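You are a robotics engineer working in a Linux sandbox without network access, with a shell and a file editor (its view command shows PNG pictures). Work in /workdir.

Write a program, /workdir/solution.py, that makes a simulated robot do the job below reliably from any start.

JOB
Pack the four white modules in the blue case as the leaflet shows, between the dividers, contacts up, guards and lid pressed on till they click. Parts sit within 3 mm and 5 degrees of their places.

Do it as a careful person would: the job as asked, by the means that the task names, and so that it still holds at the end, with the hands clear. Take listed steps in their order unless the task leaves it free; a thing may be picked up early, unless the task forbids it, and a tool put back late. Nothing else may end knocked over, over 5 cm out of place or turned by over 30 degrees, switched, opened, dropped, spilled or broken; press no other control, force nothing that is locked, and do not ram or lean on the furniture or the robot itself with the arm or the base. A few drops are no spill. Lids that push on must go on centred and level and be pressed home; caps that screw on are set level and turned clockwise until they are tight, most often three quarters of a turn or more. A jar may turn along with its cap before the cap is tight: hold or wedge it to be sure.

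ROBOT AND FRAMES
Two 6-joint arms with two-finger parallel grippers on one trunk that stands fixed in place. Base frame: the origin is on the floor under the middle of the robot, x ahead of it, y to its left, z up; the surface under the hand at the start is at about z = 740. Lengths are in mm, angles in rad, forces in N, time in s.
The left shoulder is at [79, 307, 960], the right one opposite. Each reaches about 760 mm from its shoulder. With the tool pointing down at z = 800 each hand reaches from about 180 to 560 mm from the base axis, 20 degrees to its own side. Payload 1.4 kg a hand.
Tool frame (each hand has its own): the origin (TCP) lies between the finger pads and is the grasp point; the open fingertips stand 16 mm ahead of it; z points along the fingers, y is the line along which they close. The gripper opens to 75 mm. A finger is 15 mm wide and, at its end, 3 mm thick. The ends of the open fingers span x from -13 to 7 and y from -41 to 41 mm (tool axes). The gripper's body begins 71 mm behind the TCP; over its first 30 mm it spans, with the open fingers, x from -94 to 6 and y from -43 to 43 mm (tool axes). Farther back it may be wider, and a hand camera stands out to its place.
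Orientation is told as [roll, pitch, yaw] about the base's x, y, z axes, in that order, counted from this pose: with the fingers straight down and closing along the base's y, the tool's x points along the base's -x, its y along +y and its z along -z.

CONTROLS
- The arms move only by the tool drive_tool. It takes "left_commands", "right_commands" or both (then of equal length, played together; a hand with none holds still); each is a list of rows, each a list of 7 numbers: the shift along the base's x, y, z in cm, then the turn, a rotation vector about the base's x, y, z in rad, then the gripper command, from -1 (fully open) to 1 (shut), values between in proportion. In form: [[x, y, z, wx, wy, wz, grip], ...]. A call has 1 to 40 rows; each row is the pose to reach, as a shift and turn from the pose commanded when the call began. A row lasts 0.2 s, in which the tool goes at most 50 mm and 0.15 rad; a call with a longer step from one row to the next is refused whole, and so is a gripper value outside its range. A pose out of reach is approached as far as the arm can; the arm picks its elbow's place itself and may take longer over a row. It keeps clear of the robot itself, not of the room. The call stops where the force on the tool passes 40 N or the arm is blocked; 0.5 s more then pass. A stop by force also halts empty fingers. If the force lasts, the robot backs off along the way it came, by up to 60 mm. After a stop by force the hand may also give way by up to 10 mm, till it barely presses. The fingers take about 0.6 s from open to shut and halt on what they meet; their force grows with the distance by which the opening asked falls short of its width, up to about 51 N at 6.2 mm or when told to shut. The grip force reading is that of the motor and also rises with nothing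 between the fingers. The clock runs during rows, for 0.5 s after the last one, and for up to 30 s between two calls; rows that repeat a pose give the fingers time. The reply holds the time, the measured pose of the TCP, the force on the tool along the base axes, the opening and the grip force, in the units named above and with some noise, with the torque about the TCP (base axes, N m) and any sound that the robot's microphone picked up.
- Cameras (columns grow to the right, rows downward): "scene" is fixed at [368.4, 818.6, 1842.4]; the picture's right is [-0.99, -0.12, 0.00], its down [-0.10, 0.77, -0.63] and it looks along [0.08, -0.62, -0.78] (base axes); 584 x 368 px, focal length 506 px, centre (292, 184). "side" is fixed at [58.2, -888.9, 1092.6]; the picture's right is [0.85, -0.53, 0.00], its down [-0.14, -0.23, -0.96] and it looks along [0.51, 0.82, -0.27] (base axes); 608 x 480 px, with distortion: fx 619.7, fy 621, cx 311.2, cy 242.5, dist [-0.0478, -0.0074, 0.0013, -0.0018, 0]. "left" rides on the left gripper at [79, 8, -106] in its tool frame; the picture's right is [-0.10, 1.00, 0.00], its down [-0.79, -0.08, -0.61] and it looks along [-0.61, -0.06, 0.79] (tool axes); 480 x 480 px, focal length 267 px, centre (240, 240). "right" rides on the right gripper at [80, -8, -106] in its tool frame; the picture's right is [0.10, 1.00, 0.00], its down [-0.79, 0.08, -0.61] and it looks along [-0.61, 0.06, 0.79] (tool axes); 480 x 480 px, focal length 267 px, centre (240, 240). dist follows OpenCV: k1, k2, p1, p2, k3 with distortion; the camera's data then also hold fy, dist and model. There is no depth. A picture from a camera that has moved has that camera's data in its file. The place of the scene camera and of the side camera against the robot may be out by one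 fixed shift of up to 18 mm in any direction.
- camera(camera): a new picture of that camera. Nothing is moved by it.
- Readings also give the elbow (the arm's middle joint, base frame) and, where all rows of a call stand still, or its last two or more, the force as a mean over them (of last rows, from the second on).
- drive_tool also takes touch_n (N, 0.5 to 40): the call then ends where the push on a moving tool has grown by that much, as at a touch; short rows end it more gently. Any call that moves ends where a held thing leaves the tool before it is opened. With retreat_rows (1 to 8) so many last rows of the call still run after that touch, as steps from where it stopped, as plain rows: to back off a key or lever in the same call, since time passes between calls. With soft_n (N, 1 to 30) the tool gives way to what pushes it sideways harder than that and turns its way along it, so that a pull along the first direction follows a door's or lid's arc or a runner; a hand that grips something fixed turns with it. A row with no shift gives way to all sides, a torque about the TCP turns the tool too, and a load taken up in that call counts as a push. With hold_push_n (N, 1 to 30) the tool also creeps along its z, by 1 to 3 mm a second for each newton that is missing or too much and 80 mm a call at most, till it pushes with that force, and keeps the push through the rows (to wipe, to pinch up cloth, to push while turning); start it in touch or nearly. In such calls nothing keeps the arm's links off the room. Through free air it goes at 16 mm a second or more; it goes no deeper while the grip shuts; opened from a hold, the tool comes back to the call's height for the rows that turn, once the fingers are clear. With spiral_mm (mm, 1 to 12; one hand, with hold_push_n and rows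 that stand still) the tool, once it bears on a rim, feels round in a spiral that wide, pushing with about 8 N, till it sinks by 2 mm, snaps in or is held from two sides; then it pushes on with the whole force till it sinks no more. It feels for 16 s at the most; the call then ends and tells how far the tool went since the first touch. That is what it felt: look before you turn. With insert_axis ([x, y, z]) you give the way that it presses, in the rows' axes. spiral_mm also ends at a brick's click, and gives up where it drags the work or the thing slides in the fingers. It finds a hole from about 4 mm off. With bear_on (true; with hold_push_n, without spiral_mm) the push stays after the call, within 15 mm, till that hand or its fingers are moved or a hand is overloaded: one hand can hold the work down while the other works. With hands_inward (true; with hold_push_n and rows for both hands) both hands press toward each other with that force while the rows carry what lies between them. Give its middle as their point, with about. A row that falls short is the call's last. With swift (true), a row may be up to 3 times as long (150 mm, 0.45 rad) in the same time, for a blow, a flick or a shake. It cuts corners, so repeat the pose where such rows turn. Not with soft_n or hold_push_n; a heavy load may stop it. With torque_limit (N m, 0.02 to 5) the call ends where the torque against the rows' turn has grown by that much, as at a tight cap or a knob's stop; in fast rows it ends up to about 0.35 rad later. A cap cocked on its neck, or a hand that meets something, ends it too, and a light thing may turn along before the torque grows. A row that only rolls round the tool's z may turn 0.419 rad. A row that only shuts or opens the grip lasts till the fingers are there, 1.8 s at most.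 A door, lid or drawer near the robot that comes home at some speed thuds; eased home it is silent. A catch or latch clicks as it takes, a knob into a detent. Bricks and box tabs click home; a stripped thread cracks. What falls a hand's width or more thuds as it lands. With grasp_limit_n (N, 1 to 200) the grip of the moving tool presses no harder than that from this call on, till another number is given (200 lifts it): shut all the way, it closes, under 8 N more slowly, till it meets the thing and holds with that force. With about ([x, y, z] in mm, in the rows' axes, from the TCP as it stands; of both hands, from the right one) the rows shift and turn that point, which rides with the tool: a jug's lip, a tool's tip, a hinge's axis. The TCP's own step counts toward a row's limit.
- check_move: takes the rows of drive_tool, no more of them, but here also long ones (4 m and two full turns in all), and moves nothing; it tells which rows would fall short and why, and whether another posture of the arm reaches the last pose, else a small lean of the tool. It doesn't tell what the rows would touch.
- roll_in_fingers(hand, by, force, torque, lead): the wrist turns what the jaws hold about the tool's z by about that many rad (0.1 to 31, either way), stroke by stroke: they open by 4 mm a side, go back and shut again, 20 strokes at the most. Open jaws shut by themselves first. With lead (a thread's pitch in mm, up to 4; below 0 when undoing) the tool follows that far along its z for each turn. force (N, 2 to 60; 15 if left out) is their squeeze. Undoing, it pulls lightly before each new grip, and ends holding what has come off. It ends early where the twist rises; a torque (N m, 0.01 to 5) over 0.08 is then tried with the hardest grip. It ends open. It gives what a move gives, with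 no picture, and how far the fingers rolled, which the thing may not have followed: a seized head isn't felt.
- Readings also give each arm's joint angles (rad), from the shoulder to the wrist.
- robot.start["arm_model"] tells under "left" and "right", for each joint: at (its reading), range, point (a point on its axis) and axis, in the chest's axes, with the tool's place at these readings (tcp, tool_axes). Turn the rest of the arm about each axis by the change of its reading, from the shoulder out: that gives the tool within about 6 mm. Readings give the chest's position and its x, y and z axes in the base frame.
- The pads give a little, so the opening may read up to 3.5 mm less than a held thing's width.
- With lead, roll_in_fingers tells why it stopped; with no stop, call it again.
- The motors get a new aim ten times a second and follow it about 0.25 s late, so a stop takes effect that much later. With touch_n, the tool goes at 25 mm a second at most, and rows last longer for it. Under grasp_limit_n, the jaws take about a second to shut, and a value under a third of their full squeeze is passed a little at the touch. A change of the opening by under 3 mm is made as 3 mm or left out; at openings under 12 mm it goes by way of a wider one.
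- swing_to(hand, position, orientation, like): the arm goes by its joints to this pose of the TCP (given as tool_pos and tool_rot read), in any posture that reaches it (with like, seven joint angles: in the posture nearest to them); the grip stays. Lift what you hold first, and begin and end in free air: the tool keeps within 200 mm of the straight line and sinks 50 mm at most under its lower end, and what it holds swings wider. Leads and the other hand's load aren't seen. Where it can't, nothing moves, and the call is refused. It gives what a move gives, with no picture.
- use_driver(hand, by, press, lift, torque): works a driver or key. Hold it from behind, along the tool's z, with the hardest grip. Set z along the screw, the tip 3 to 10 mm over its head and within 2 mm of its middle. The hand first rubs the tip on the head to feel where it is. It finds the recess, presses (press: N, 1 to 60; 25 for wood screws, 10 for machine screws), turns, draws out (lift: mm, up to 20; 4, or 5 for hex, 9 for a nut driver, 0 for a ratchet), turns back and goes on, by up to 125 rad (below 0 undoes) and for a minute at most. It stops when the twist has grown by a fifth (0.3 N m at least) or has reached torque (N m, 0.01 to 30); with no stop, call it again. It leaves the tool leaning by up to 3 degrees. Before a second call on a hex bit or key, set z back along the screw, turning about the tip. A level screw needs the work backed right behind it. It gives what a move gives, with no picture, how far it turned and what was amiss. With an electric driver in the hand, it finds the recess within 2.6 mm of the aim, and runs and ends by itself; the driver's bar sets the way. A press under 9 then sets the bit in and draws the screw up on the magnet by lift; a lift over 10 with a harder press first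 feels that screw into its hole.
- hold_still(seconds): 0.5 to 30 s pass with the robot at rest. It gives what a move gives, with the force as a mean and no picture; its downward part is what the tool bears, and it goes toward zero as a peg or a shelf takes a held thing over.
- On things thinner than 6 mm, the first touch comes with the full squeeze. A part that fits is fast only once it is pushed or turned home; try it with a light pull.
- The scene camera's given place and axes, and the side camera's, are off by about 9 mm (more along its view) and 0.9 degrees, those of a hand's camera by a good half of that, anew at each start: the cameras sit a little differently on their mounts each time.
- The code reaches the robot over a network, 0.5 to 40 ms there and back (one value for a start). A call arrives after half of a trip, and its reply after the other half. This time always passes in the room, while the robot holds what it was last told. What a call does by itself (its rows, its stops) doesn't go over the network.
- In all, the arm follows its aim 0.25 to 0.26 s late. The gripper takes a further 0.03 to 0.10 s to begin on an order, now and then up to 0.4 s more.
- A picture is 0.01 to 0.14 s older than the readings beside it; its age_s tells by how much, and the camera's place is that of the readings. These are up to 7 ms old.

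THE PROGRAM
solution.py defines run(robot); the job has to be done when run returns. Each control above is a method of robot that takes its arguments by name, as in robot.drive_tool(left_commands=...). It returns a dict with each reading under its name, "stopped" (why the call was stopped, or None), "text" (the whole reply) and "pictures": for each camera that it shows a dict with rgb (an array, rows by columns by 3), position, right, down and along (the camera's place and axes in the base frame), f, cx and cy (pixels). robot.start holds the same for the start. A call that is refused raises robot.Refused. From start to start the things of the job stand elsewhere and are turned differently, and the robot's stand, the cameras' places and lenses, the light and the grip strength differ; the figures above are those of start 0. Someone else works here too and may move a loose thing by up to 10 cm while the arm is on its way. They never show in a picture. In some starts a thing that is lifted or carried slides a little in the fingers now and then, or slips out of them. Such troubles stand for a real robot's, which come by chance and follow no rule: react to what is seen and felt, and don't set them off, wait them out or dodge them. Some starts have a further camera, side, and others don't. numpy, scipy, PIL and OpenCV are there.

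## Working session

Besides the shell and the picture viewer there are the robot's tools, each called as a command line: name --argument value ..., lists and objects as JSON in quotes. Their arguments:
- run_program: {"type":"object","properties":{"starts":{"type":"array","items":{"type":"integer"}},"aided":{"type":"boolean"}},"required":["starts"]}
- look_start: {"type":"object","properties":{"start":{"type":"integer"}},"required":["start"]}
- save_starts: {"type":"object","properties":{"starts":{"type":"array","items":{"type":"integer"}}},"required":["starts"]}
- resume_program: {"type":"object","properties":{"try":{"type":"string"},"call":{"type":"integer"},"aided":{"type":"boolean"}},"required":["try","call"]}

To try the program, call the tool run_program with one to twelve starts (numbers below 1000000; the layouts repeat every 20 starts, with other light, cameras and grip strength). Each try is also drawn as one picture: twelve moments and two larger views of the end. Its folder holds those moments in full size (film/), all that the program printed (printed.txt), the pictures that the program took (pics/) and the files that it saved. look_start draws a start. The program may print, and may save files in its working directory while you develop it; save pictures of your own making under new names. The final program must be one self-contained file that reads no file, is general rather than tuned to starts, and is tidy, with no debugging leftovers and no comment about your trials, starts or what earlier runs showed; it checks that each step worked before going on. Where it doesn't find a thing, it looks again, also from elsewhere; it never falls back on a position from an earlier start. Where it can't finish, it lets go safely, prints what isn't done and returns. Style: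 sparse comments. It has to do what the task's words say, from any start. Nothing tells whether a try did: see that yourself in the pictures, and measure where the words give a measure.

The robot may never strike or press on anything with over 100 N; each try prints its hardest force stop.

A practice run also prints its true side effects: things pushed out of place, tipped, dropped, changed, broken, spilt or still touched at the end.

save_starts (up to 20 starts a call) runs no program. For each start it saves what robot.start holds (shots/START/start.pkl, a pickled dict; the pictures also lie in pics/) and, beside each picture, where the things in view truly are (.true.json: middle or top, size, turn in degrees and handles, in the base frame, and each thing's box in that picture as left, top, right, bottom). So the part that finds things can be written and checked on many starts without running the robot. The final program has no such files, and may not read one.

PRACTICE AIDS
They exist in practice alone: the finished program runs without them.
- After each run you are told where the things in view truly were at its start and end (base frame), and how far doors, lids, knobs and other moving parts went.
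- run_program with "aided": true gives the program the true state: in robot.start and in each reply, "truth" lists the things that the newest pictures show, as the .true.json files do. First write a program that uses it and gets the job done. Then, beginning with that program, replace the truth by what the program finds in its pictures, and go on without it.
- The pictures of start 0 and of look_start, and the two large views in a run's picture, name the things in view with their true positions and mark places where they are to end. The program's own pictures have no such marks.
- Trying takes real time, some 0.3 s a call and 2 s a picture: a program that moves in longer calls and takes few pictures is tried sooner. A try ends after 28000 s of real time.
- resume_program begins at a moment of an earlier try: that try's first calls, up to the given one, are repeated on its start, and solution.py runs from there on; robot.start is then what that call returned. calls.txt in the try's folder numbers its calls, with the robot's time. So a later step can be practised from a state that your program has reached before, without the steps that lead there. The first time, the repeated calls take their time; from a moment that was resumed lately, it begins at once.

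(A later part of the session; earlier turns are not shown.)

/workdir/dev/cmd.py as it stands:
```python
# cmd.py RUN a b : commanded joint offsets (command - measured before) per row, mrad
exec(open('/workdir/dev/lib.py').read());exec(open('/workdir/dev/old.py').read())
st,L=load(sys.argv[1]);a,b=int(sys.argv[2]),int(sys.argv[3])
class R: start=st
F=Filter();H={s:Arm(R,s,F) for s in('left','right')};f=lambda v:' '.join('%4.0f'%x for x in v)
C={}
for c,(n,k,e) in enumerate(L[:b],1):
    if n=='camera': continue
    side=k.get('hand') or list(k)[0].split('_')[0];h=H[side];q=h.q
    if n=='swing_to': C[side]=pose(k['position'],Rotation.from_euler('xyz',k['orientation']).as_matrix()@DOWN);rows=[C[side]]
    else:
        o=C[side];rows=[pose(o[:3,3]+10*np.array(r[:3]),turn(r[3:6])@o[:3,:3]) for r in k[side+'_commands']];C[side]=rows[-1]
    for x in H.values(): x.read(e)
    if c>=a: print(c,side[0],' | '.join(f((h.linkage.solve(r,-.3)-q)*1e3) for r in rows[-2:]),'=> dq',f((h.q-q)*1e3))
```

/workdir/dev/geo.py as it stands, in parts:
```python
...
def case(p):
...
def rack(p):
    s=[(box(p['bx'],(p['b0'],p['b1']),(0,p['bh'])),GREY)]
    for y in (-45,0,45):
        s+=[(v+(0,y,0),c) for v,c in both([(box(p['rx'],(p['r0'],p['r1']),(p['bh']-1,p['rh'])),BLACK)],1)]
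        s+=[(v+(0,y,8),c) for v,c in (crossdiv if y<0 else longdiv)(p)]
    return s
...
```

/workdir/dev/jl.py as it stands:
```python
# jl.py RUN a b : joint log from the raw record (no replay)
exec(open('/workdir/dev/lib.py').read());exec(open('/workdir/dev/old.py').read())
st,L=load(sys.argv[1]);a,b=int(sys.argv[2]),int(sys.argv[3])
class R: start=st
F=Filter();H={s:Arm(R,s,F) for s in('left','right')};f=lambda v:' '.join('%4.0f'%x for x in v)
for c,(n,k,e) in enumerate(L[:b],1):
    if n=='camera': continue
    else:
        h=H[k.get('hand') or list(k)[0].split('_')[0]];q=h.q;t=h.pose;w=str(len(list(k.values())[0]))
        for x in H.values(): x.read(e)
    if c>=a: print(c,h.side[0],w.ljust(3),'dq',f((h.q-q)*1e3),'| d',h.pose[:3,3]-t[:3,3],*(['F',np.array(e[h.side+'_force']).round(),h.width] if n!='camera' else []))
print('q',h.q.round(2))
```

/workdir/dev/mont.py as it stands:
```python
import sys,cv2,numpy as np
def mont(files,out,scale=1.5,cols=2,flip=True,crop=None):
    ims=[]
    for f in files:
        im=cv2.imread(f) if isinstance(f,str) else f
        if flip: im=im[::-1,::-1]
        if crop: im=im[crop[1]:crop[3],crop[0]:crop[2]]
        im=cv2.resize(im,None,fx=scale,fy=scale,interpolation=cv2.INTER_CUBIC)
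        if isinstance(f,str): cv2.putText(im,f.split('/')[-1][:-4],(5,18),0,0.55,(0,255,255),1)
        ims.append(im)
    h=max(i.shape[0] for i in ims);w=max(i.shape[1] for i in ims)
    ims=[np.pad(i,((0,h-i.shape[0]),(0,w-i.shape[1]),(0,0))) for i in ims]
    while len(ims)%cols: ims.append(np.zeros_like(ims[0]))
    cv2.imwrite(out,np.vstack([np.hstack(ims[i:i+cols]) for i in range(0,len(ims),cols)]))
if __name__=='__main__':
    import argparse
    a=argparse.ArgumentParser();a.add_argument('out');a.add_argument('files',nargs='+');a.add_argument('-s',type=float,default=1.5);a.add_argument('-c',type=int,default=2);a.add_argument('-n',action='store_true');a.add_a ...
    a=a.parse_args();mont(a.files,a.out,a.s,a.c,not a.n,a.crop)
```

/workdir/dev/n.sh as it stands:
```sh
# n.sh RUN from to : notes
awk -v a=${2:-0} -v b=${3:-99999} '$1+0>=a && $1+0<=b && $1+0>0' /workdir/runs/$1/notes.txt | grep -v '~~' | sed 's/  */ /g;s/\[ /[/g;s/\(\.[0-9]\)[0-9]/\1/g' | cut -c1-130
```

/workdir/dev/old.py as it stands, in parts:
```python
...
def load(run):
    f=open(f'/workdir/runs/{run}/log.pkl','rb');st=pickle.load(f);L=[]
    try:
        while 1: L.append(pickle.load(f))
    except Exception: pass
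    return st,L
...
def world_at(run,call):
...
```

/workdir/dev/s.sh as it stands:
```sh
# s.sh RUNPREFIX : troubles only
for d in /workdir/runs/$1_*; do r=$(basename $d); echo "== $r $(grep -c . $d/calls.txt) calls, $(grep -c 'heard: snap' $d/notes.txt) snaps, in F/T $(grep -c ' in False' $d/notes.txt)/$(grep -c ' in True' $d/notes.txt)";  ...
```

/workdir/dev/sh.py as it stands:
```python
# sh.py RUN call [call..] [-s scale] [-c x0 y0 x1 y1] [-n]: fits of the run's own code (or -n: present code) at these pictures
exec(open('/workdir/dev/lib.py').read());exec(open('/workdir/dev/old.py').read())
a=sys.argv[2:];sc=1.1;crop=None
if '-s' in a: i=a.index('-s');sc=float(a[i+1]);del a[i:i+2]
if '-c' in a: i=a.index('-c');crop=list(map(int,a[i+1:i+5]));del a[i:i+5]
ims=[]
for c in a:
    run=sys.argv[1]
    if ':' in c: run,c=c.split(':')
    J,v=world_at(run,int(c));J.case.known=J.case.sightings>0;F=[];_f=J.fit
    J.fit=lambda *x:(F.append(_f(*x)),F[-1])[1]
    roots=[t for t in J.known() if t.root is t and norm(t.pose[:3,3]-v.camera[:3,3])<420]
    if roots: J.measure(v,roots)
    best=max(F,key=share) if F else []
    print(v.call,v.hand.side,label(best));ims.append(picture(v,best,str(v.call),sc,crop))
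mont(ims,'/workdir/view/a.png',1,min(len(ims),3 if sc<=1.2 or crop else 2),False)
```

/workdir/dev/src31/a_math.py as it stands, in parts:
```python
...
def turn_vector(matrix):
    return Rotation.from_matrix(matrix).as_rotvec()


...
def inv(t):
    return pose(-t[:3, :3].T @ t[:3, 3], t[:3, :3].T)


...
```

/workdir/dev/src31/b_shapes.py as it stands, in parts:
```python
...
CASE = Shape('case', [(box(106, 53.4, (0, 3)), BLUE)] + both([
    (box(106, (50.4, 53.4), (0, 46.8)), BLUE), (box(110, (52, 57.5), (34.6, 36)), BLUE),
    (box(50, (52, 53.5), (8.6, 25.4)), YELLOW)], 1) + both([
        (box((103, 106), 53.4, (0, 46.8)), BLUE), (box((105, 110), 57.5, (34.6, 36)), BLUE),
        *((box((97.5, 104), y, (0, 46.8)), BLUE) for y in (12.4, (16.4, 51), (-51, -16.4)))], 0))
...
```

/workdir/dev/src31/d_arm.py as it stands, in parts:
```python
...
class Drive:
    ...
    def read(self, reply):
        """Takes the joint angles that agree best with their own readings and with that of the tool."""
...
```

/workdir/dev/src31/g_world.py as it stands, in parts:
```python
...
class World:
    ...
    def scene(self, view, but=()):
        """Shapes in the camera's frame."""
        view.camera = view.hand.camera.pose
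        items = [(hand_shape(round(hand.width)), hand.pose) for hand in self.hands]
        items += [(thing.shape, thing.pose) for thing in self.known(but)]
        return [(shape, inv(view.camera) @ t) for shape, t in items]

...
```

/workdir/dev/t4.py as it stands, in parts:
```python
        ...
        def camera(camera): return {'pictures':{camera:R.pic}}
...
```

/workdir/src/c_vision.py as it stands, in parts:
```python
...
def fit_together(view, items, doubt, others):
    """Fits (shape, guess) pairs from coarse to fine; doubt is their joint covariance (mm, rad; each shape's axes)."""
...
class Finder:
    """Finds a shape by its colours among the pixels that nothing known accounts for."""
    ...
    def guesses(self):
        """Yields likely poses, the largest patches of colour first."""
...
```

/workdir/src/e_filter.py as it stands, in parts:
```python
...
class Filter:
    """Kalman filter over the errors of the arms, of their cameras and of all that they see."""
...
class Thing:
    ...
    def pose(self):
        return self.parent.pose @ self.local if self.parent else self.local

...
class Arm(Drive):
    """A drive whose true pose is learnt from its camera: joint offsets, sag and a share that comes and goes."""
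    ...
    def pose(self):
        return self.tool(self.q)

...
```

run_program --starts '[185,186,189,190,191,192,193,194,195,197,198,199]'

```text
start 185: the program ran to its end; ended at 1107 s after 750 calls; force stops 0; side effects: none; picture: runs/032_start185/film.png
truly, at the start (base frame, mm): transit case middle [573.0, -143.0, 764.0], turned 50.0 degrees; long divider middle [595.0, 130.0, 771.0], turned -90.0 degrees; long divider middle [640.0, 130.0, 771.0], turned -90.0 degrees; cross divider middle [550.0, 130.0, 771.0], turned -90.0 degrees; white module middle [392.0, -251.0, 772.0], turned 9.0 degrees; white module middle [441.0, -363.0, 772.0], turned -22.0 degrees; white module middle [465.0, -458.0, 772.0], turned 17.0 degrees; white module middle [494.0, -569.0, 772.0], turned 11.0 degrees; contact guard middle [361.0, -108.0, 746.0], turned -1.0 degrees; contact guard middle [536.0, 31.0, 746.0], turned -8.0 degrees; contact guard middle [363.0, 141.0, 746.0], turned 21.0 degrees; contact guard middle [445.0, 167.0, 746.0], turned -46.0 degrees; case lid middle [604.0, -395.0, 773.0], turned -91.0 degrees
truly, at the end (base frame, mm): transit case middle [378.0, -45.0, 764.0], turned 89.0 degrees; long divider middle [392.0, -46.0, 767.0], turned 89.0 degrees; long divider middle [364.0, -45.0, 767.0], turned -91.0 degrees; cross divider middle [378.0, -46.0, 767.0], turned 179.0 degrees; white module middle [411.0, 2.0, 776.0], turned 89.0 degrees; white module middle [345.0, 4.0, 776.0], turned 89.0 degrees; white module middle [344.0, -96.0, 776.0], turned 89.0 degrees; white module middle [409.0, -96.0, 776.0], turned 89.0 degrees; contact guard middle [345.0, 4.0, 805.0], turned 89.0 degrees; contact guard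 middle [409.0, -96.0, 805.0], turned -91.0 degrees; contact guard middle [411.0, 2.0, 805.0], turned -91.0 degrees; contact guard middle [344.0, -96.0, 805.0], turned -91.0 degrees; case lid middle [378.0, -45.0, 812.0], turned -91.0 degrees
The case is packed and its lid has clicked.

start 186: the program ran to its end; ended at 1056 s after 690 calls; force stops 0; side effects: none; picture: runs/032_start186/film.png
truly, at the start (base frame, mm): transit case middle [385.0, -256.0, 764.0], turned 179.0 degrees; long divider middle [495.0, 80.0, 771.0], turned -90.0 degrees; long divider middle [540.0, 80.0, 771.0], turned -90.0 degrees; cross divider middle [450.0, 80.0, 771.0], turned -90.0 degrees; white module middle [289.0, -358.0, 772.0], turned -16.0 degrees; white module middle [289.0, -445.0, 772.0], turned 5.0 degrees; white module middle [401.0, -502.0, 772.0], turned -37.0 degrees; white module middle [329.0, -600.0, 772.0], turned -18.0 degrees; contact guard middle [504.0, -96.0, 746.0], turned -7.0 degrees; contact guard middle [405.0, -61.0, 746.0], turned 156.0 degrees; contact guard middle [307.0, 88.0, 746.0], turned 0.0 degrees; contact guard middle [289.0, 177.0, 746.0], turned 91.0 degrees; case lid middle [608.0, -472.0, 773.0], turned -118.0 degrees
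truly, at the end (base frame, mm): transit case middle [338.0, -21.0, 764.0], turned 99.0 degrees; long divider middle [324.0, -23.0, 767.0], turned -81.0 degrees; long divider middle [352.0, -18.0, 767.0], turned 99.0 degrees; cross divider middle [338.0, -21.0, 767.0], turned 9.0 degrees; white module middle [362.0, 34.0, 776.0], turned 99.0 degrees; white module middle [298.0, 23.0, 776.0], turned 99.0 degrees; white module middle [377.0, -65.0, 776.0], turned 99.0 degrees; white module middle [312.0, -74.0, 776.0], turned 99.0 degrees; contact guard middle [298.0, 23.0, 805.0], turned 99.0 degrees; contact guard middle [377.0, -65.0, 805.0], turned -81.0 degrees; contact guard middle [362.0, 34.0, 805.0], turned -81.0 degrees; contact guard middle [312.0, -74.0, 805.0], turned -81.0 degrees; case lid middle [338.0, -21.0, 812.0], turned -81.0 degrees
The case is packed and its lid has clicked.

start 189: the program ran to its end; ended at 1200 s after 785 calls; force stops 0; side effects: none; picture: runs/032_start189/film.png
truly, at the start (base frame, mm): transit case middle [439.0, -264.0, 764.0], turned 165.0 degrees; long divider middle [545.0, 30.0, 771.0], turned -90.0 degrees; long divider middle [590.0, 30.0, 771.0], turned -90.0 degrees; cross divider middle [500.0, 30.0, 771.0], turned -90.0 degrees; white module middle [403.0, -403.0, 772.0], turned 14.0 degrees; white module middle [349.0, -491.0, 772.0], turned 7.0 degrees; white module middle [475.0, -476.0, 772.0], turned -19.0 degrees; white module middle [478.0, -586.0, 772.0], turned -75.0 degrees; contact guard middle [484.0, -85.0, 746.0], turned -15.0 degrees; contact guard middle [400.0, -133.0, 746.0], turned 37.0 degrees; contact guard middle [379.0, 29.0, 746.0], turned 21.0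 degrees; contact guard middle [456.0, 142.0, 746.0], turned -10.0 degrees; case lid middle [658.0, -514.0, 773.0], turned -111.0 degrees
truly, at the end (base frame, mm): transit case middle [359.0, -3.0, 764.0], turned 85.0 degrees; long divider middle [345.0, -2.0, 767.0], turned -95.0 degrees; long divider middle [373.0, -4.0, 767.0], turned 85.0 degrees; cross divider middle [359.0, -4.0, 767.0], turned -5.0 degrees; white module middle [386.0, -56.0, 776.0], turned 85.0 degrees; white module middle [320.0, -49.0, 776.0], turned 85.0 degrees; white module middle [330.0, 49.0, 776.0], turned 84.0 degrees; white module middle [396.0, 42.0, 776.0], turned 84.0 degrees; contact guard middle [330.0, 49.0, 805.0], turned 84.0 degrees; contact guard middle [320.0, -49.0, 805.0], turned -96.0 degrees; contact guard middle [396.0, 42.0, 805.0], turned -96.0 degrees; case lid middle [359.0, -3.0, 812.0], turned -95.0 degrees
The case is packed and its lid has clicked.

start 190: the program ran to its end; ended at 456 s after 198 calls; force stops 0; side effects: none; picture: runs/032_start190/film.png
truly, at the start (base frame, mm): transit case middle [536.0, -47.0, 764.0], turned -90.0 degrees; long divider middle [545.0, 230.0, 771.0], turned -90.0 degrees; long divider middle [590.0, 230.0, 771.0], turned -90.0 degrees; cross divider middle [500.0, 230.0, 771.0], turned -90.0 degrees; white module middle [370.0, -209.0, 772.0], turned 18.0 degrees; white module middle [398.0, -298.0, 772.0], turned -8.0 degrees; white module middle [406.0, -369.0, 772.0], turned 9.0 degrees; white module middle [462.0, -471.0, 772.0], turned 13.0 degrees; contact guard middle [330.0, 61.0, 746.0], turned -3.0 degrees; contact guard middle [376.0, 148.0, 746.0], turned -28.0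 degrees; contact guard middle [462.0, 130.0, 746.0], turned -22.0 degrees; contact guard middle [415.0, 294.0, 746.0], turned -46.0 degrees; case lid middle [560.0, -296.0, 773.0], turned -85.0 degrees
truly, at the end (base frame, mm): transit case middle [615.0, -25.0, 764.0], turned -91.0 degrees; long divider middle [545.0, 230.0, 771.0], turned -90.0 degrees; long divider middle [590.0, 230.0, 771.0], turned -90.0 degrees; cross divider middle [500.0, 230.0, 771.0], turned -90.0 degrees; white module middle [370.0, -209.0, 772.0], turned 18.0 degrees; white module middle [398.0, -298.0, 772.0], turned -8.0 degrees; white module middle [406.0, -369.0, 772.0], turned 9.0 degrees; white module middle [462.0, -471.0, 772.0], turned 13.0 degrees; contact guard middle [283.0, 278.0, 746.0], turned -7.0 degrees; contact guard middle [364.0, 415.0, 746.0], turned 21.0 degrees; contact guard middle [505.0, 419.0, 746.0], turned 15.0 degrees; contact guard middle [415.0, 294.0, 746.0], turned -46.0 degrees; case lid middle [560.0, -296.0, 773.0], turned -85.0 degrees
Stopped: the case is not where it was. Not packed: 2 x long divider, 1 x cross divider, 4 x module, 4 x guard, 1 x lid

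start 191: the program ran to its end; ended at 1204 s after 792 calls; force stops 0; side effects: none; picture: runs/032_start191/film.png
truly, at the start (base frame, mm): transit case middle [465.0, -310.0, 764.0], turned -88.0 degrees; long divider middle [495.0, -20.0, 771.0], turned -90.0 degrees; long divider middle [540.0, -20.0, 771.0], turned -90.0 degrees; cross divider middle [450.0, -20.0, 771.0], turned -90.0 degrees; white module middle [271.0, -339.0, 772.0], turned 32.0 degrees; white module middle [435.0, -534.0, 772.0], turned 10.0 degrees; white module middle [294.0, -576.0, 772.0], turned 7.0 degrees; white module middle [328.0, -657.0, 772.0], turned -13.0 degrees; contact guard middle [341.0, -176.0, 746.0], turned -3.0 degrees; contact guard middle [318.0, -105.0, 746.0], turned 19.0 degrees; contact guard middle [303.0, 21.0, 746.0], turned -8.0 degrees; contact guard middle [304.0, 98.0, 746.0], turned -20.0 degrees; case lid middle [615.0, -581.0, 773.0], turned -111.0 degrees
truly, at the end (base frame, mm): transit case middle [344.0, -27.0, 764.0], turned -92.0 degrees; long divider middle [329.0, -27.0, 767.0], turned -92.0 degrees; long divider middle [358.0, -28.0, 767.0], turned 88.0 degrees; cross divider middle [343.0, -28.0, 767.0], turned 178.0 degrees; white module middle [375.0, -79.0, 776.0], turned 88.0 degrees; white module middle [312.0, 22.0, 776.0], turned 88.0 degrees; white module middle [309.0, -77.0, 776.0], turned 89.0 degrees; white module middle [377.0, 20.0, 776.0], turned 88.0 degrees; contact guard middle [312.0, 22.0, 805.0], turned 88.0 degrees; contact guard middle [377.0, 20.0, 805.0], turned -92.0 degrees; contact guard middle [309.0, -77.0, 805.0], turned -92.0 degrees; contact guard middle [375.0, -79.0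, 805.0], turned -92.0 degrees; case lid middle [344.0, -27.0, 812.0], turned -92.0 degrees
The case is packed and its lid has clicked.

start 192: the program ran to its end; ended at 1138 s after 751 calls; force stops 0; side effects: none; picture: runs/032_start192/film.png
truly, at the start (base frame, mm): transit case middle [572.0, -113.0, 764.0], turned -42.0 degrees; long divider middle [595.0, 180.0, 771.0], turned -90.0 degrees; long divider middle [640.0, 180.0, 771.0], turned -90.0 degrees; cross divider middle [550.0, 180.0, 771.0], turned -90.0 degrees; white module middle [368.0, -207.0, 772.0], turned -10.0 degrees; white module middle [415.0, -344.0, 772.0], turned 11.0 degrees; white module middle [419.0, -414.0, 772.0], turned -8.0 degrees; white module middle [462.0, -504.0, 772.0], turned 78.0 degrees; contact guard middle [406.0, 50.0, 746.0], turned -16.0 degrees; contact guard middle [359.0, 117.0, 746.0], turned -5.0 degrees; contact guard middle [404.0, 188.0, 746.0], turned 0.0 degrees; contact guard middle [529.0, 293.0, 746.0], turned 6.0 degrees; case lid middle [603.0, -395.0, 773.0], turned -92.0 degrees
truly, at the end (base frame, mm): transit case middle [386.0, -12.0, 764.0], turned -91.0 degrees; long divider middle [371.0, -12.0, 767.0], turned 89.0 degrees; long divider middle [400.0, -12.0, 767.0], turned 89.0 degrees; cross divider middle [386.0, -13.0, 767.0], turned 180.0 degrees; white module middle [417.0, -62.0, 776.0], turned 89.0 degrees; white module middle [351.0, -62.0, 776.0], turned 89.0 degrees; white module middle [418.0, 35.0, 776.0], turned 89.0 degrees; white module middle [352.0, 37.0, 776.0], turned 90.0 degrees; contact guard middle [418.0, 35.0, 805.0], turned -91.0 degrees; contact guard middle [417.0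, -62.0, 805.0], turned -91.0 degrees; contact guard middle [351.0, -62.0, 805.0], turned -91.0 degrees; contact guard middle [352.0, 37.0, 805.0], turned -91.0 degrees; case lid middle [386.0, -12.0, 812.0], turned -91.0 degrees
The case is packed and its lid has clicked.

start 193: the program ran to its end; ended at 1000 s after 660 calls; force stops 0; side effects: none; picture: runs/032_start193/film.png
truly, at the start (base frame, mm): transit case middle [545.0, -39.0, 764.0], turned -107.0 degrees; long divider middle [545.0, 230.0, 771.0], turned -90.0 degrees; long divider middle [590.0, 230.0, 771.0], turned -90.0 degrees; cross divider middle [500.0, 230.0, 771.0], turned -90.0 degrees; white module middle [406.0, -229.0, 772.0], turned -5.0 degrees; white module middle [401.0, -294.0, 772.0], turned -12.0 degrees; white module middle [393.0, -376.0, 772.0], turned 0.0 degrees; white module middle [393.0, -459.0, 772.0], turned 23.0 degrees; contact guard middle [403.0, 29.0, 746.0], turned 17.0 degrees; contact guard middle [313.0, 92.0, 746.0], turned 12.0 degrees; contact guard middle [416.0, 144.0, 746.0], turned 0.0 degrees; contact guard middle [501.0, 343.0, 746.0], turned -105.0 degrees; case lid middle [587.0, -329.0, 773.0], turned -92.0 degrees
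truly, at the end (base frame, mm): transit case middle [357.0, -25.0, 764.0], turned -99.0 degrees; long divider middle [370.0, -28.0, 767.0], turned -99.0 degrees; long divider middle [342.0, -24.0, 767.0], turned 81.0 degrees; cross divider middle [356.0, -27.0, 767.0], turned -9.0 degrees; white module middle [314.0, -70.0, 776.0], turned 81.0 degrees; white module middle [395.0, 16.0, 776.0], turned 81.0 degrees; white module middle [331.0, 30.0, 776.0], turned 81.0 degrees; white module middle [380.0, -80.0, 776.0], turned 81.0 degrees; contact guard middle [314.0, -70.0, 805.0], turned -99.0 degrees; contact guard middle [331.0, 30.0, 805.0], turned -99.0 degrees; contact guard middle [395.0, 16.0, 805.0], turned -100.0 degrees; contact guard middle [380.0, -80.0, 805.0], turned 81.0 degrees; case lid middle [357.0, -25.0, 812.0], turned -99.0 degrees
The case is packed and its lid has clicked.

start 194: the program ran to its end; ended at 1284 s after 861 calls; force stops 0; side effects: none; picture: runs/032_start194/film.png
truly, at the start (base frame, mm): transit case middle [560.0, -101.0, 764.0], turned -86.0 degrees; long divider middle [595.0, 180.0, 771.0], turned -90.0 degrees; long divider middle [640.0, 180.0, 771.0], turned -90.0 degrees; cross divider middle [550.0, 180.0, 771.0], turned -90.0 degrees; white module middle [383.0, -234.0, 772.0], turned 0.0 degrees; white module middle [478.0, -304.0, 772.0], turned -23.0 degrees; white module middle [381.0, -419.0, 772.0], turned 3.0 degrees; white module middle [410.0, -506.0, 772.0], turned 2.0 degrees; contact guard middle [400.0, -11.0, 746.0], turned 9.0 degrees; contact guard middle [543.0, 65.0, 746.0], turned 4.0 degrees; contact guard middle [379.0, 114.0, 746.0], turned -26.0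 degrees; contact guard middle [426.0, 238.0, 746.0], turned -176.0 degrees; case lid middle [633.0, -367.0, 773.0], turned -107.0 degrees
truly, at the end (base frame, mm): transit case middle [371.0, 38.0, 764.0], turned -99.0 degrees; long divider middle [356.0, 40.0, 767.0], turned 81.0 degrees; long divider middle [385.0, 35.0, 767.0], turned 81.0 degrees; cross divider middle [371.0, 37.0, 767.0], turned 171.0 degrees; white module middle [394.0, -16.0, 776.0], turned 81.0 degrees; white module middle [330.0, -7.0, 776.0], turned 81.0 degrees; white module middle [410.0, 80.0, 776.0], turned 81.0 degrees; white module middle [344.0, 90.0, 776.0], turned 81.0 degrees; contact guard middle [394.0, -16.0, 805.0], turned -99.0 degrees; contact guard middle [344.0, 90.0, 805.0], turned -99.0 degrees; contact guard middle [330.0, -7.0, 805.0], turned -98.0 degrees; contact guard middle [410.0, 80.0, 805.0], turned 81.0 degrees; case lid middle [371.0, 38.0, 812.0], turned -99.0 degrees
The case is packed and its lid has clicked.

start 195: the program ran to its end; ended at 1162 s after 753 calls; force stops 0; side effects: none; picture: runs/032_start195/film.png
truly, at the start (base frame, mm): transit case middle [462.0, -311.0, 764.0], turned -75.0 degrees; long divider middle [495.0, -20.0, 771.0], turned -90.0 degrees; long divider middle [540.0, -20.0, 771.0], turned -90.0 degrees; cross divider middle [450.0, -20.0, 771.0], turned -90.0 degrees; white module middle [284.0, -401.0, 772.0], turned 31.0 degrees; white module middle [268.0, -521.0, 772.0], turned -7.0 degrees; white module middle [388.0, -617.0, 772.0], turned 7.0 degrees; white module middle [363.0, -688.0, 772.0], turned 172.0 degrees; contact guard middle [307.0, -201.0, 746.0], turned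 8.0 degrees; contact guard middle [334.0, -81.0, 746.0], turned -30.0 degrees; contact guard middle [342.0, 3.0, 746.0], turned -22.0 degrees; contact guard middle [440.0, 122.0, 746.0], turned -141.0 degrees; case lid middle [559.0, -594.0, 773.0], turned -89.0 degrees
truly, at the end (base frame, mm): transit case middle [345.0, -28.0, 764.0], turned -91.0 degrees; long divider middle [330.0, -28.0, 767.0], turned -91.0 degrees; long divider middle [359.0, -29.0, 767.0], turned -91.0 degrees; cross divider middle [345.0, -29.0, 767.0], turned 179.0 degrees; white module middle [376.0, -79.0, 776.0], turned 89.0 degrees; white module middle [310.0, -77.0, 776.0], turned 89.0 degrees; white module middle [378.0, 22.0, 776.0], turned 89.0 degrees; white module middle [312.0, 21.0, 776.0], turned -91.0 degrees; contact guard middle [376.0, -79.0, 805.0], turned 89.0 degrees; contact guard middle [310.0, -77.0, 805.0], turned -91.0 degrees; contact guard middle [378.0, 22.0, 805.0], turned -91.0 degrees; contact guard middle [312.0, 21.0, 805.0], turned 89.0 degrees; case lid middle [345.0, -28.0, 812.0], turned 89.0 degrees
The case is packed and its lid has clicked.

start 197: the program ran to its end; ended at 1090 s after 711 calls; force stops 0; side effects: none; picture: runs/032_start197/film.png
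truly, at the start (base frame, mm): transit case middle [505.0, -142.0, 764.0], turned -100.0 degrees; long divider middle [545.0, 130.0, 771.0], turned -90.0 degrees; long divider middle [590.0, 130.0, 771.0], turned -90.0 degrees; cross divider middle [500.0, 130.0, 771.0], turned -90.0 degrees; white module middle [321.0, -250.0, 772.0], turned 15.0 degrees; white module middle [381.0, -363.0, 772.0], turned -33.0 degrees; white module middle [386.0, -470.0, 772.0], turned -1.0 degrees; white module middle [442.0, -578.0, 772.0], turned 6.0 degrees; contact guard middle [327.0, -89.0, 746.0], turned 33.0 degrees; contact guard middle [351.0, 21.0, 746.0], turned 0.0 degrees; contact guard middle [338.0, 174.0, 746.0], turned 2.0 degrees; contact guard middle [371.0, 256.0, 746.0], turned -173.0 degrees; case lid middle [616.0, -412.0, 773.0], turned -99.0 degrees
truly, at the end (base frame, mm): transit case middle [355.0, -21.0, 764.0], turned -90.0 degrees; long divider middle [369.0, -20.0, 767.0], turned 90.0 degrees; long divider middle [340.0, -20.0, 767.0], turned 90.0 degrees; cross divider middle [355.0, -20.0, 767.0], turned 0.0 degrees; white module middle [387.0, -69.0, 776.0], turned 90.0 degrees; white module middle [321.0, 30.0, 776.0], turned 90.0 degrees; white module middle [386.0, 28.0, 776.0], turned 90.0 degrees; white module middle [321.0, -71.0, 776.0], turned 90.0 degrees; contact guard middle [321.0, 30.0, 805.0], turned -90.0 degrees; contact guard middle [321.0, -71.0, 805.0], turned -90.0 degrees; contact guard middle [386.0, 28.0, 805.0], turned -90.0 degrees; contact guard middle [387.0, -69.0, 805.0], turned 90.0 degrees; case lid middle [355.0, -21.0, 812.0], turned -90.0 degrees
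The case is packed and its lid has clicked.

start 198: the program ran to its end; ended at 1032 s after 677 calls; force stops 0; side effects: none; picture: runs/032_start198/film.png
truly, at the start (base frame, mm): transit case middle [581.0, -82.0, 764.0], turned -161.0 degrees; long divider middle [595.0, 180.0, 771.0], turned -90.0 degrees; long divider middle [640.0, 180.0, 771.0], turned -90.0 degrees; cross divider middle [550.0, 180.0, 771.0], turned -90.0 degrees; white module middle [387.0, -217.0, 772.0], turned -2.0 degrees; white module middle [385.0, -335.0, 772.0], turned -35.0 degrees; white module middle [433.0, -415.0, 772.0], turned -7.0 degrees; white module middle [393.0, -494.0, 772.0], turned -24.0 degrees; contact guard middle [399.0, -44.0, 746.0], turned -34.0 degrees; contact guard middle [381.0, 33.0, 746.0], turned 26.0 degrees; contact guard middle [387.0, 149.0, 746.0], turned -4.0 degrees; contact guard middle [462.0, 285.0, 746.0], turned 168.0 degrees; case lid middle [624.0, -341.0, 773.0], turned -97.0 degrees
truly, at the end (base frame, mm): transit case middle [384.0, -37.0, 764.0], turned -91.0 degrees; long divider middle [398.0, -38.0, 767.0], turned 89.0 degrees; long divider middle [370.0, -38.0, 767.0], turned 89.0 degrees; cross divider middle [384.0, -38.0, 767.0], turned -180.0 degrees; white module middle [350.0, -88.0, 776.0], turned 90.0 degrees; white module middle [416.0, 11.0, 776.0], turned 89.0 degrees; white module middle [351.0, 14.0, 776.0], turned 89.0 degrees; white module middle [415.0, -88.0, 776.0], turned 89.0 degrees; contact guard middle [350.0, -88.0, 805.0], turned 89.0 degrees; contact guard middle [351.0, 14.0, 805.0], turned -91.0 degrees; contact guard middle [416.0, 11.0, 805.0], turned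 -91.0 degrees; contact guard middle [415.0, -88.0, 805.0], turned 89.0 degrees; case lid middle [384.0, -37.0, 812.0], turned -91.0 degrees
The case is packed and its lid has clicked.

start 199: the program ran to its end; ended at 1112 s after 733 calls; force stops 0; side effects: none; picture: runs/032_start199/film.png
truly, at the start (base frame, mm): transit case middle [540.0, -85.0, 764.0], turned -83.0 degrees; long divider middle [595.0, 180.0, 771.0], turned -90.0 degrees; long divider middle [640.0, 180.0, 771.0], turned -90.0 degrees; cross divider middle [550.0, 180.0, 771.0], turned -90.0 degrees; white module middle [420.0, -258.0, 772.0], turned -33.0 degrees; white module middle [497.0, -340.0, 772.0], turned -1.0 degrees; white module middle [479.0, -414.0, 772.0], turned -10.0 degrees; white module middle [529.0, -493.0, 772.0], turned 14.0 degrees; contact guard middle [385.0, -18.0, 746.0], turned 11.0 degrees; contact guard middle [412.0, 93.0, 746.0], turned 15.0 degrees; contact guard middle [407.0, 230.0, 746.0], turned 7.0 degrees; contact guard middle [461.0, 299.0, 746.0], turned 8.0 degrees; case lid middle [673.0, -381.0, 773.0], turned -80.0 degrees
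truly, at the end (base frame, mm): transit case middle [365.0, -5.0, 764.0], turned -89.0 degrees; long divider middle [351.0, -5.0, 767.0], turned 91.0 degrees; long divider middle [379.0, -4.0, 767.0], turned 91.0 degrees; cross divider middle [365.0, -5.0, 767.0], turned -179.0 degrees; white module middle [332.0, -54.0, 776.0], turned 91.0 degrees; white module middle [396.0, 44.0, 776.0], turned 91.0 degrees; white module middle [398.0, -54.0, 776.0], turned 91.0 degrees; white module middle [331.0, 43.0, 776.0], turned 91.0 degrees; contact guard middle [398.0, -54.0, 805.0], turned -89.0 degrees; contact guard middle [396.0, 44.0, 805.0], turned -89.0 degrees; contact guard middle [332.0, -54.0, 805.0], turned -89.0 degrees; contact guard middle [331.0, 43.0, 805.0], turned -90.0 degrees; case lid middle [365.0, -5.0, 812.0], turned 91.0 degrees
The case is packed and its lid has clicked.
```

```bash
cd /workdir; sh dev/s.sh 032 120 8; sh dev/n.sh 032_start190 | tail -n +1 | head -50
```

```text
== 032_start185 750 calls, 5 snaps, in F/T 0/14
146 width 2.7
149 MISHAP the long divider did not come with the fingers
== 032_start186 690 calls, 5 snaps, in F/T 0/15
== 032_start189 785 calls, 5 snaps, in F/T 0/14
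712 MISHAP the right arm cannot reach its aim
== 032_start190 198 calls, 0 snaps, in F/T 0/0
108 MISHAP the case is not where it was
== 032_start191 792 calls, 5 snaps, in F/T 1/14
== 032_start192 751 calls, 5 snaps, in F/T 1/14
36 MISHAP the guard is not where it was
== 032_start193 660 calls, 5 snaps, in F/T 0/14
== 032_start194 861 calls, 5 snaps, in F/T 2/14
625 TEXT left hand out of reach, approached as far as the arm can: row 2 (row 2: the arm would meet the other arm; short
625 MISHAP the left arm did not get to its aim
631 TEXT left hand out of reach, approached as far as the arm can: row 2 (row 2: the arm would meet the other arm; short
631 MISHAP the left arm did not get to its aim
639 TEXT left hand out of reach, approached as far as the arm can: row 2 (row 2: the arm would meet the other arm; short
639 MISHAP the left arm did not get to its aim
== 032_start195 753 calls, 5 snaps, in F/T 0/14
== 032_start197 711 calls, 5 snaps, in F/T 1/14
== 032_start198 677 calls, 5 snaps, in F/T 0/14
== 032_start199 733 calls, 5 snaps, in F/T 0/14
621 MISHAP the guard is not where it was
22 miss 22 l mo46/92 0.7
24 miss 24 r ra27/101 gu0/27 gu0/72 
36 SLIDE right [[524.6 -70.7 1.5] [434.8 -37.8 1.5] [345. -5. 1.5]] [guard guard guard]
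36 ASIDE guard left [321.1 46.4] [278. 270.] [0. 0. 0.]
47 pick error [-0.1 1.4 -0.2 -0. 0.0 -0. ] 1.7
58 SLIDE right [[520.5 -64.2 1.5] [432.7 -34.6 1.5] [345. -5. 1.5]] [guard guard]
58 ASIDE guard left [363.3 137.0] [358. 410.] [0. 0. 0.]
69 pick error [1.1 0.8 0.8 -0. 0.0 -0. ] 1.8
80 SLIDE right [[518.2 -60.6 1.5] [431.6 -32.8 1.5] [345. -5. 1.5]] [guard]
80 ASIDE guard left [445.3 119.8 ] [498. 410.] [0. 0. 0.]
93 pick error [0.3 0.5 -0.3 0. -0. 0. ] 1.2
104 SLIDE right [[517.2 -60.1 1.5] [431.1 -32.5 1.5] [345. -5. 1.5]] []
106 miss 106 r ca0/152 
108 MISHAP the case is not where it was
110 SLIDE right [[599.0 -32.0 1.5] [472.0 -18.5 1.5] [345. -5. 1.5]] []
112 miss 112 r ca105/204 ra13/65 
114 MISHAP the case is not where it was
120 SLIDE right [[598.4 -32.3 1.5] [471.7 -18.6 1.5] [345. -5. 1.5]] []
122 miss 122 r ca1/221 ra1/47 
124 MISHAP the case is not where it was
130 SLIDE right [[598.4 -32.2 1.5] [471.7 -18.6 1.5] [345. -5. 1.5]] []
132 miss 132 r ca1/226 ra0/49 
134 MISHAP the case is not where it was
140 SLIDE right [[598.6 -32.4 1.5] [471.8 -18.7 1.5] [345. -5. 1.5]] []
142 miss 142 r ca1/232 ra12/85 
144 MISHAP the case is not where it was
150 SLIDE right [[598.4 -31.9 1.5] [471.7 -18.4 1.5] [345. -5. 1.5]] []
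152 miss 152 r ca86/177 
154 miss 154 r ca123/216 0.7
154 MISHAP the case is not where it was
160 SLIDE right [[598.4 -32.1 1.5] [471.7 -18.5 1.5] [345. -5. 1.5]] []
162 miss 162 r ca11/163 ra16/99 
164 MISHAP the case is not where it was
170 SLIDE right [[598.5 -32.1 1.5] [471.7 -18.5 1.5] [345. -5. 1.5]] []
172 miss 172 r ca0/230 ra16/91 
174 miss 174 r ca138/221 0.7
174 MISHAP the case is not where it was
180 SLIDE right [[598.5 -32.1 1.5] [471.7 -18.5 1.5] [345. -5. 1.5]] []
182 miss 182 r ca1/227 ra0/49 
184 MISHAP the case is not where it was
190 SLIDE right [[598.6 -32.3 1.5] [471.8 -18.6 1.5] [345. -5. 1.5]] []
192 miss 192 r ca4/255 ra4/43 
194 miss 194 r ca128/224 0.7
194 MISHAP the case is not where it was
198 real 517.0 cpu 79.4
```

```bash
cd /workdir && python3 dev/sh.py 032_start190 24 112 114 122 124 132 -s 1.0; python3 dev/jl.py 032_start190 119 123; python3 - <<'E'
exec(open('/workdir/dev/lib.py').read());exec(open('/workdir/dev/old.py').read())
for c in (14,20,24,36,47,106,112,114,122,132,192):
    J,v=world_at('032_start190',c);print(v.call,v.hand.side,'case',J.case.pose[:3,3],'rack',J.rack.pose[:3,3],'lid',J.lid.pose[:3,3],'| R',J.right.errors[0]*1e3,J.right.errors[1]*1e3,'| L',J.left.errors[0]*1e3)
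E
```

```text
24 right 
112 right ca100/199
114 right ca254/258
122 right ca1/223
124 right ca256/265
132 right ca1/219
119 l 13  dq  698  126 -393 -129  171  628 | d [ 108.9 -189.7   72.2] F [-2.  2. -2.] 54.0
121 r 22  dq  -49 1219 -1126  184 -361 -1569 | d [ 194.    71.  -205.1] F [-5. -1. -1.] 27.0
123 r 9   dq    1 -121   13  -11    1    1 | d [10.3  4.6 60.4] F [7. 2. 1.] 27.0
q [ 0.4  1.1  0.5  1.2  1.4 -1.1]
14 right case [0. 0. 0.] rack [0. 0. 0.] lid [0. 0. 0.] | R [0. 0. 0. 0. 0. 0.] [0. 0. 0. 0. 0. 0.] | L [0. 0. 0. 0. 0. 0.]
20 left case [0. 0. 0.] rack [0. 0. 0.] lid [0. 0. 0.] | R [0. 0. 0. 0. 0. 0.] [0. 0. 0. 0. 0. 0.] | L [0. 0. 0. 0. 0. 0.]
24 right case [507.8 -79.8 739.9] rack [534.5 195.9 740.1] lid [0. 0. 0.] | R [0. 0. 0. 0. 0. 0.] [0. 0. 0. 0. 0. 0.] | L [65.4  7.5 -6.  37.5 13.  49.5]
36 left case [525.5 -62.3 739.5] rack [547.1 218.2 740.1] lid [ 542.2 -313.3  740. ] | R [-34.1   9.4  -8.5  85.1  -3.3 -37.8] [ 0.  -0.1  0.2  0.2  0.8  0. ] | L [ 41.3  59.3 -67.8  45.    1.6  46. ]
40 left case [521.  -66.2 739.6] rack [536.7 213.9 740.7] lid [ 541.7 -306.8  740. ] | R [-19.4   7.9  -8.2  84.9  -1.7 -38.9] [ 0.  -0.7  0.   0.4  0.9  0. ] | L [ 21.2  11.3 -19.4  46.7   5.8  44. ]
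106 right case [517.2 -60.2 739.3] rack [530.7 218.6 741.1] lid [ 541.2 -303.5  739.9] | R [-12.4   7.5  -7.5  84.6  -1.7 -39. ] [ 0.  -0.8 -0.   0.4  0.9  0. ] | L [17.4  0.2  3.5 43.   6.9 47.9]
112 right case [599.  -32.1 739.8] rack [531.1 221.8 741.5] lid [ 541.  -304.2  740. ] | R [-15.1  10.6  -3.7  81.8  -0.7 -36.6] [ 0.   0.5 -0.1 -0.2  0.4  0. ] | L [12.1  0.1  1.8 46.8  7.7 47.5]
114 right case [599.  -32.1 739.8] rack [531.1 221.8 741.5] lid [ 541.  -304.2  740. ] | R [-15.1  10.6  -3.7  81.8  -0.7 -36.6] [ 0.   0.5 -0.1 -0.2  0.4  0. ] | L [12.1  0.1  1.8 46.8  7.7 47.5]
122 right case [598.4 -32.4 740. ] rack [530.8 223.5 741.7] lid [ 541.  -303.6  740. ] | R [-13.6   9.9  -2.6  81.1  -0.9 -36.4] [ 0.   0.6 -0.1 -0.1  0.4  0. ] | L [10.3  1.7  0.2 50.8  8.4 47.9]
132 right case [598.5 -32.3 740. ] rack [530.9 223.8 741.7] lid [ 541.1 -303.5  740. ] | R [-13.2   9.9  -2.6  80.9  -0.5 -36.3] [ 0.   0.6 -0.2 -0.1  0.3  0. ] | L [ 9.7  2.1 -0.3 51.6  8.1 47.8]
192 right case [598.7 -32.3 740. ] rack [531.2 223.9 742.1] lid [ 541.1 -303.7  740.1] | R [-13.   10.8  -0.8  79.2   0.8 -35.7] [ 0.   1.1  0.1 -0.   0.3  0. ] | L [ 9.5  3.6 -2.4 53.3  7.5 47.3]
```

View /workdir/view/a.png

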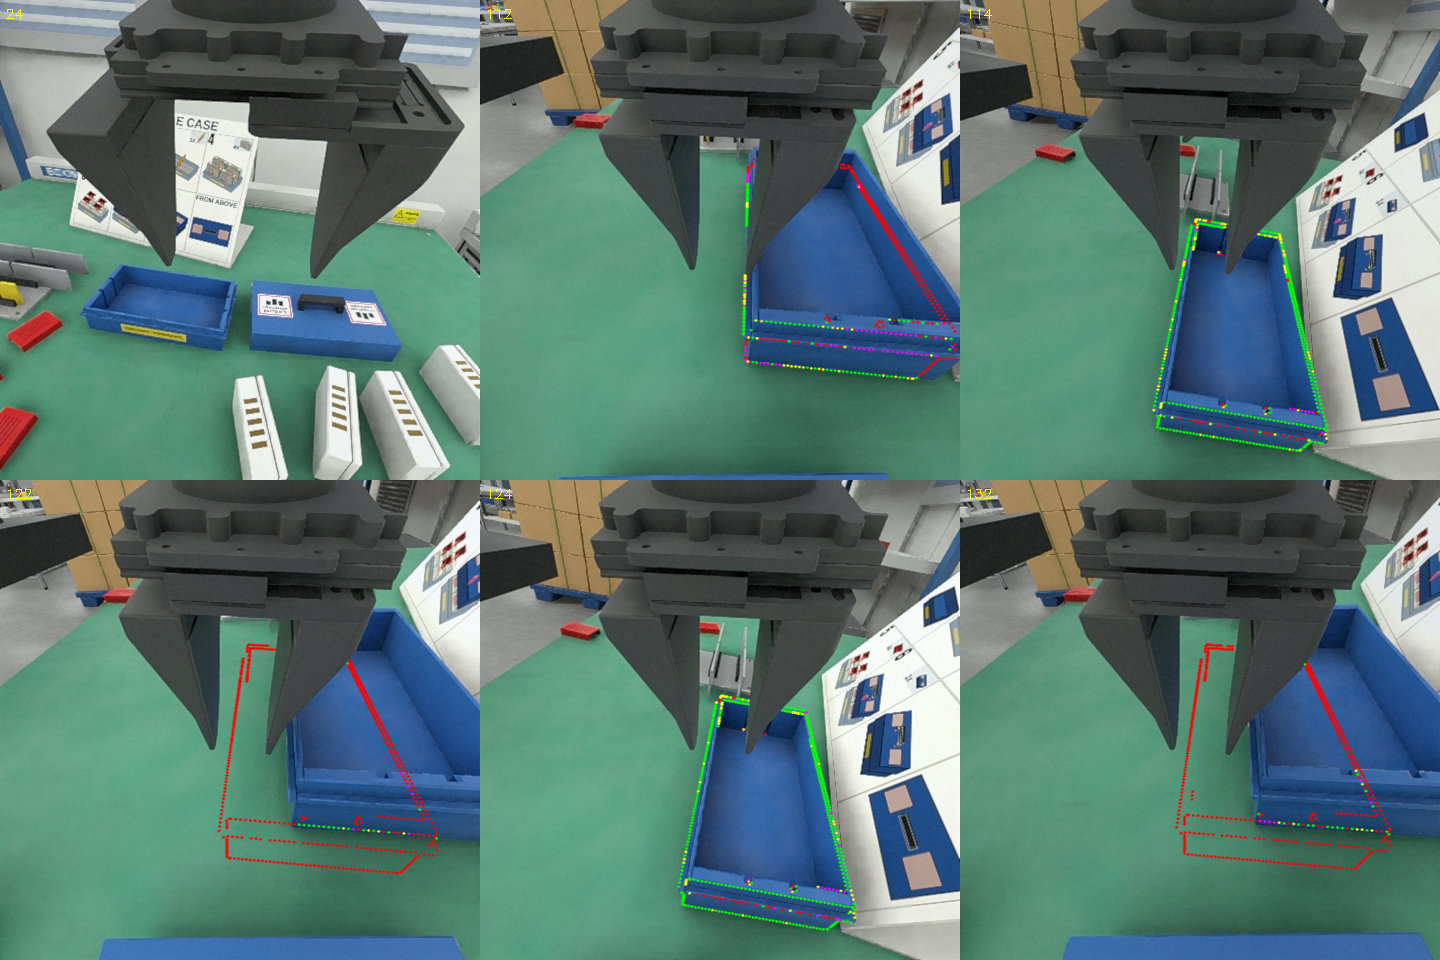

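```bash
cd /workdir && python3 - <<'E'
exec(open('/workdir/dev/lib.py').read());exec(open('/workdir/dev/old.py').read())
st,L=load('032_start190')
class R: start=st
F=Filter();h=Arm(R,'right',F)
for c in (105,111,113,121,123,131,133):
    n,k,e=L[c-1];h.read(e);p=L[c][2]['pictures']['right']
    print(c,n,len(list(k.values())[0]),'t',e['time_s'],L[c][2].get('time_s'),'q',np.round(h.q,3).tolist(),'cam',h.camera.pose[:3,3],np.array(p['position']),p.get('age_s'),e['right_force'],np.round(e['right_joint angles'],3).tolist())
print(L[121][2].keys());print(L[121][2]['text'])
print(L[120][2]['text'])
E
python3 dev/cmd.py 032_start190 121 123
```

```text
105 drive_tool 29 t 189.6 None q [0.627, 1.042, 0.84, 1.192, 1.571, -0.894] cam [ 473.7 -126.6  936.6] [ 473.2 -125.3  936.4] 0.029 [-0.1, -0.2, 1.6] [0.627, 1.042, 0.0, 0.84, 1.192, 1.571, -0.894]
111 drive_tool 22 t 205.0 None q [0.414, 1.199, 0.524, 1.229, 1.389, -1.098] cam [ 556.  -191.4  917.7] [ 555.3 -192.2  916.4] 0.031 [-4.1, -1.2, -0.7] [0.414, 1.199, 0.0, 0.524, 1.229, 1.389, -1.098]
113 drive_tool 9 t 208.4 None q [0.417, 1.077, 0.525, 1.225, 1.391, -1.096] cam [ 557.7 -190.6  975.7] [ 557.3 -189.8  976. ] 0.03 [0.8, 0.7, -0.6] [0.417, 1.077, 0.0, 0.525, 1.225, 1.391, -1.096]
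121 drive_tool 22 t 236.8 None q [0.416, 1.214, 0.497, 1.25, 1.388, -1.108] cam [ 556.9 -191.4  917.4] [ 557.1 -191.   918.1] 0.051 [-4.7, -1.3, -1.3] [0.415, 1.213, 0.0, 0.497, 1.25, 1.388, -1.108]
123 drive_tool 9 t 240.3 None q [0.417, 1.093, 0.51, 1.239, 1.389, -1.107] cam [ 558.6 -190.6  972.1] [ 558.2 -189.9  972.4] 0.051 [7.2, 2.3, 0.6] [0.417, 1.093, 0.0, 0.51, 1.239, 1.389, -1.107]
131 drive_tool 22 t 265.5 None q [0.417, 1.216, 0.485, 1.253, 1.389, -1.105] cam [ 557.8 -190.9  919.2] [ 557.5 -190.7  919.3] 0.043 [-4.3, -1.5, -0.6] [0.417, 1.216, 0.0, 0.485, 1.253, 1.389, -1.105]
133 drive_tool 9 t 268.9 None q [0.419, 1.092, 0.477, 1.25, 1.391, -1.105] cam [ 559.9 -189.8  980.2] [ 559.  -188.8  980.1] 0.022 [-5.2, -2.4, -2.9] [0.419, 1.093, 0.0, 0.478, 1.25, 1.391, -1.105]
dict_keys(['stopped', 'text', 'taken', 'pictures'])
taken
time_s: 236.8
left_tool_pos: [360.0, 168.8, 1032.8]
left_tool_rot: [-0.002, -0.438, -0.039]
left_force: [-2.6, 2.2, -2.0]
left_moment: [0.01, 0.07, -0.06]
left_gripper_width: 54.0
left_finger_force: 0.1
left_joint angles: [0.449, 0.007, 0.0, 1.62, 1.108, 1.74, 0.377]
left_elbow: [80.0, 290.0, 1223.9]
right_tool_pos: [560.1, -88.1, 833.0]
right_tool_rot: [-0.084, -0.243, 1.55]
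right_force: [-4.7, -1.3, -1.3]
right_moment: [-0.02, 0.02, -0.02]
right_gripper_width: 27.0
right_finger_force: 0.0
right_joint angles: [0.415, 1.213, 0.0, 0.497, 1.25, 1.388, -1.108]
right_elbow: [304.9, -191.9, 1051.9]
right joints allow a turn about the tool's z of: [0.0, -0.873]
chest position: [-0.1, -0.0, 960.0]
chest axes: [[1.0, 0.0, 0.0], [0.0, 1.0, 0.0], [0.0, 0.0, 1.0]]
121 r  -53 1230 -1155  184 -372 -1576 |  -53 1230 -1155  184 -372 -1576 => dq  -49 1219 -1126  184 -361 -1569
123 r    1 -140   -4   -9   -1    3 |    1 -140   -4   -9   -1    3 => dq    1 -121   13  -11    1    1
```

```bash
cd /workdir && python3 - <<'E'
exec(open('/workdir/dev/lib.py').read());exec(open('/workdir/dev/old.py').read())
def note(*a): pass
for c in (108,112,114,122,124,132,134,152):
    J,v=world_at('032_start190',c);J.case.known=False;sc=J.scene(v)
    e=J.case.pose
    out=[]
    for t in Finder(v,CASE,[np.eye(4)],sc).guesses():
        f=fit_together(v,[(CASE,inv(v.camera)@t)],np.diag(np.array([5,5,5,.03,.03,.05])**2),sc)[0]
        p=v.camera@f.pose
        out.append(f'{p[:3,3]} {turn_vector(p[:3,:3]@e[:3,:3].T)*1e3} {f.hits}/{f.expected}');break
    print(c,'est',e[:3,3],out,v.camera[:3,3])
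E
ls runs/032_start190/film | head -20
```

```text
108 est [517.2 -60.2 739.3] ['[599.5 -25.4 744.1] [13.5  1.6  9.1] 186/196'] [ 483.1 -131.3 1003.9]
112 est [599.  -32.1 739.8] [] [ 549.7 -206.1  914.9]
114 est [599.  -32.1 739.8] [] [ 551.9 -205.2  971.7]
122 est [598.4 -32.4 740. ] ['[672.   -3.4 740.1] [   0.2  -20.3 -402.3] 15/135'] [ 550.4 -204.6  914.7]
124 est [598.4 -32.4 740. ] [] [ 552.4 -203.8  968.2]
132 est [598.5 -32.3 740. ] ['[681.9  14.2 740.6] [  -4.1  -20.7 -466.5] 15/120'] [ 551.  -203.9  916.4]
134 est [598.5 -32.3 740. ] [] [ 553.5 -202.8  976.2]
152 est [598.4 -32.  740. ] [] [ 547.5 -207.3  913.4]
00_0s.png
01_27s.png
02_48s.png
03_75s.png
04_95s.png
05_132s.png
06_159s.png
07_205s.png
08_246s.png
09_311s.png
10_374s.png
11_456s.png
```

```bash
cd /workdir && python3 - <<'E'
exec(open('/workdir/dev/lib.py').read());exec(open('/workdir/dev/old.py').read())
def note(*a): pass
for c in (112,114,122,124,132,134,152):
    J,v=world_at('032_start190',c);J.case.known=False;sc=J.scene(v)
    e=J.case.pose;best=None
    for dx in (0,12,24,36):
      for dy in (-10,0,10,20):
        t=pose((dx,dy,0))@e
        f=fit_together(v,[(CASE,inv(v.camera)@t)],np.diag(np.array([6,6,6,.04,.04,.05])**2),sc)[0]
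        if best is None or f.hits>best.hits: best=f
    f=best;cam=e@inv(f.pose)
    print(c,f'{f.hits}/{f.expected}','camera true-est',cam[:3,3]-v.camera[:3,3],turn_vector(cam[:3,:3]@v.camera[:3,:3].T)*1e3,J.right.q.round(2).tolist())
E
```

```text
112 202/217 camera true-est [-16.5  -3.1 -11.6] [-31.3  46.1  -2.8] [0.41, 1.2, 0.52, 1.23, 1.39, -1.1]
114 253/259 camera true-est [-10.3  -0.4  -0.3] [-10.4 -10.7  -3.5] [0.42, 1.08, 0.53, 1.23, 1.39, -1.1]
122 46/95 camera true-est [-29.1 -24.2   7.3] [-6.8 41.6 23.3] [0.42, 1.21, 0.5, 1.25, 1.39, -1.11]
124 254/264 camera true-est [-9.7 -2.2 -0.6] [-10.4  -9.3   4.1] [0.42, 1.09, 0.51, 1.24, 1.39, -1.11]
132 32/69 camera true-est [-29.5 -26.5   0.9] [13.8 64.8 17.6] [0.42, 1.22, 0.48, 1.25, 1.39, -1.11]
134 250/258 camera true-est [-12.5  -4.2  -2.7] [-13.4   0.    4.9] [0.42, 1.09, 0.48, 1.25, 1.39, -1.1]
152 162/172 camera true-est [-14.1  -4.   -9.3] [-28.   41.    4.2] [0.41, 1.2, 0.53, 1.24, 1.38, -1.1]
```

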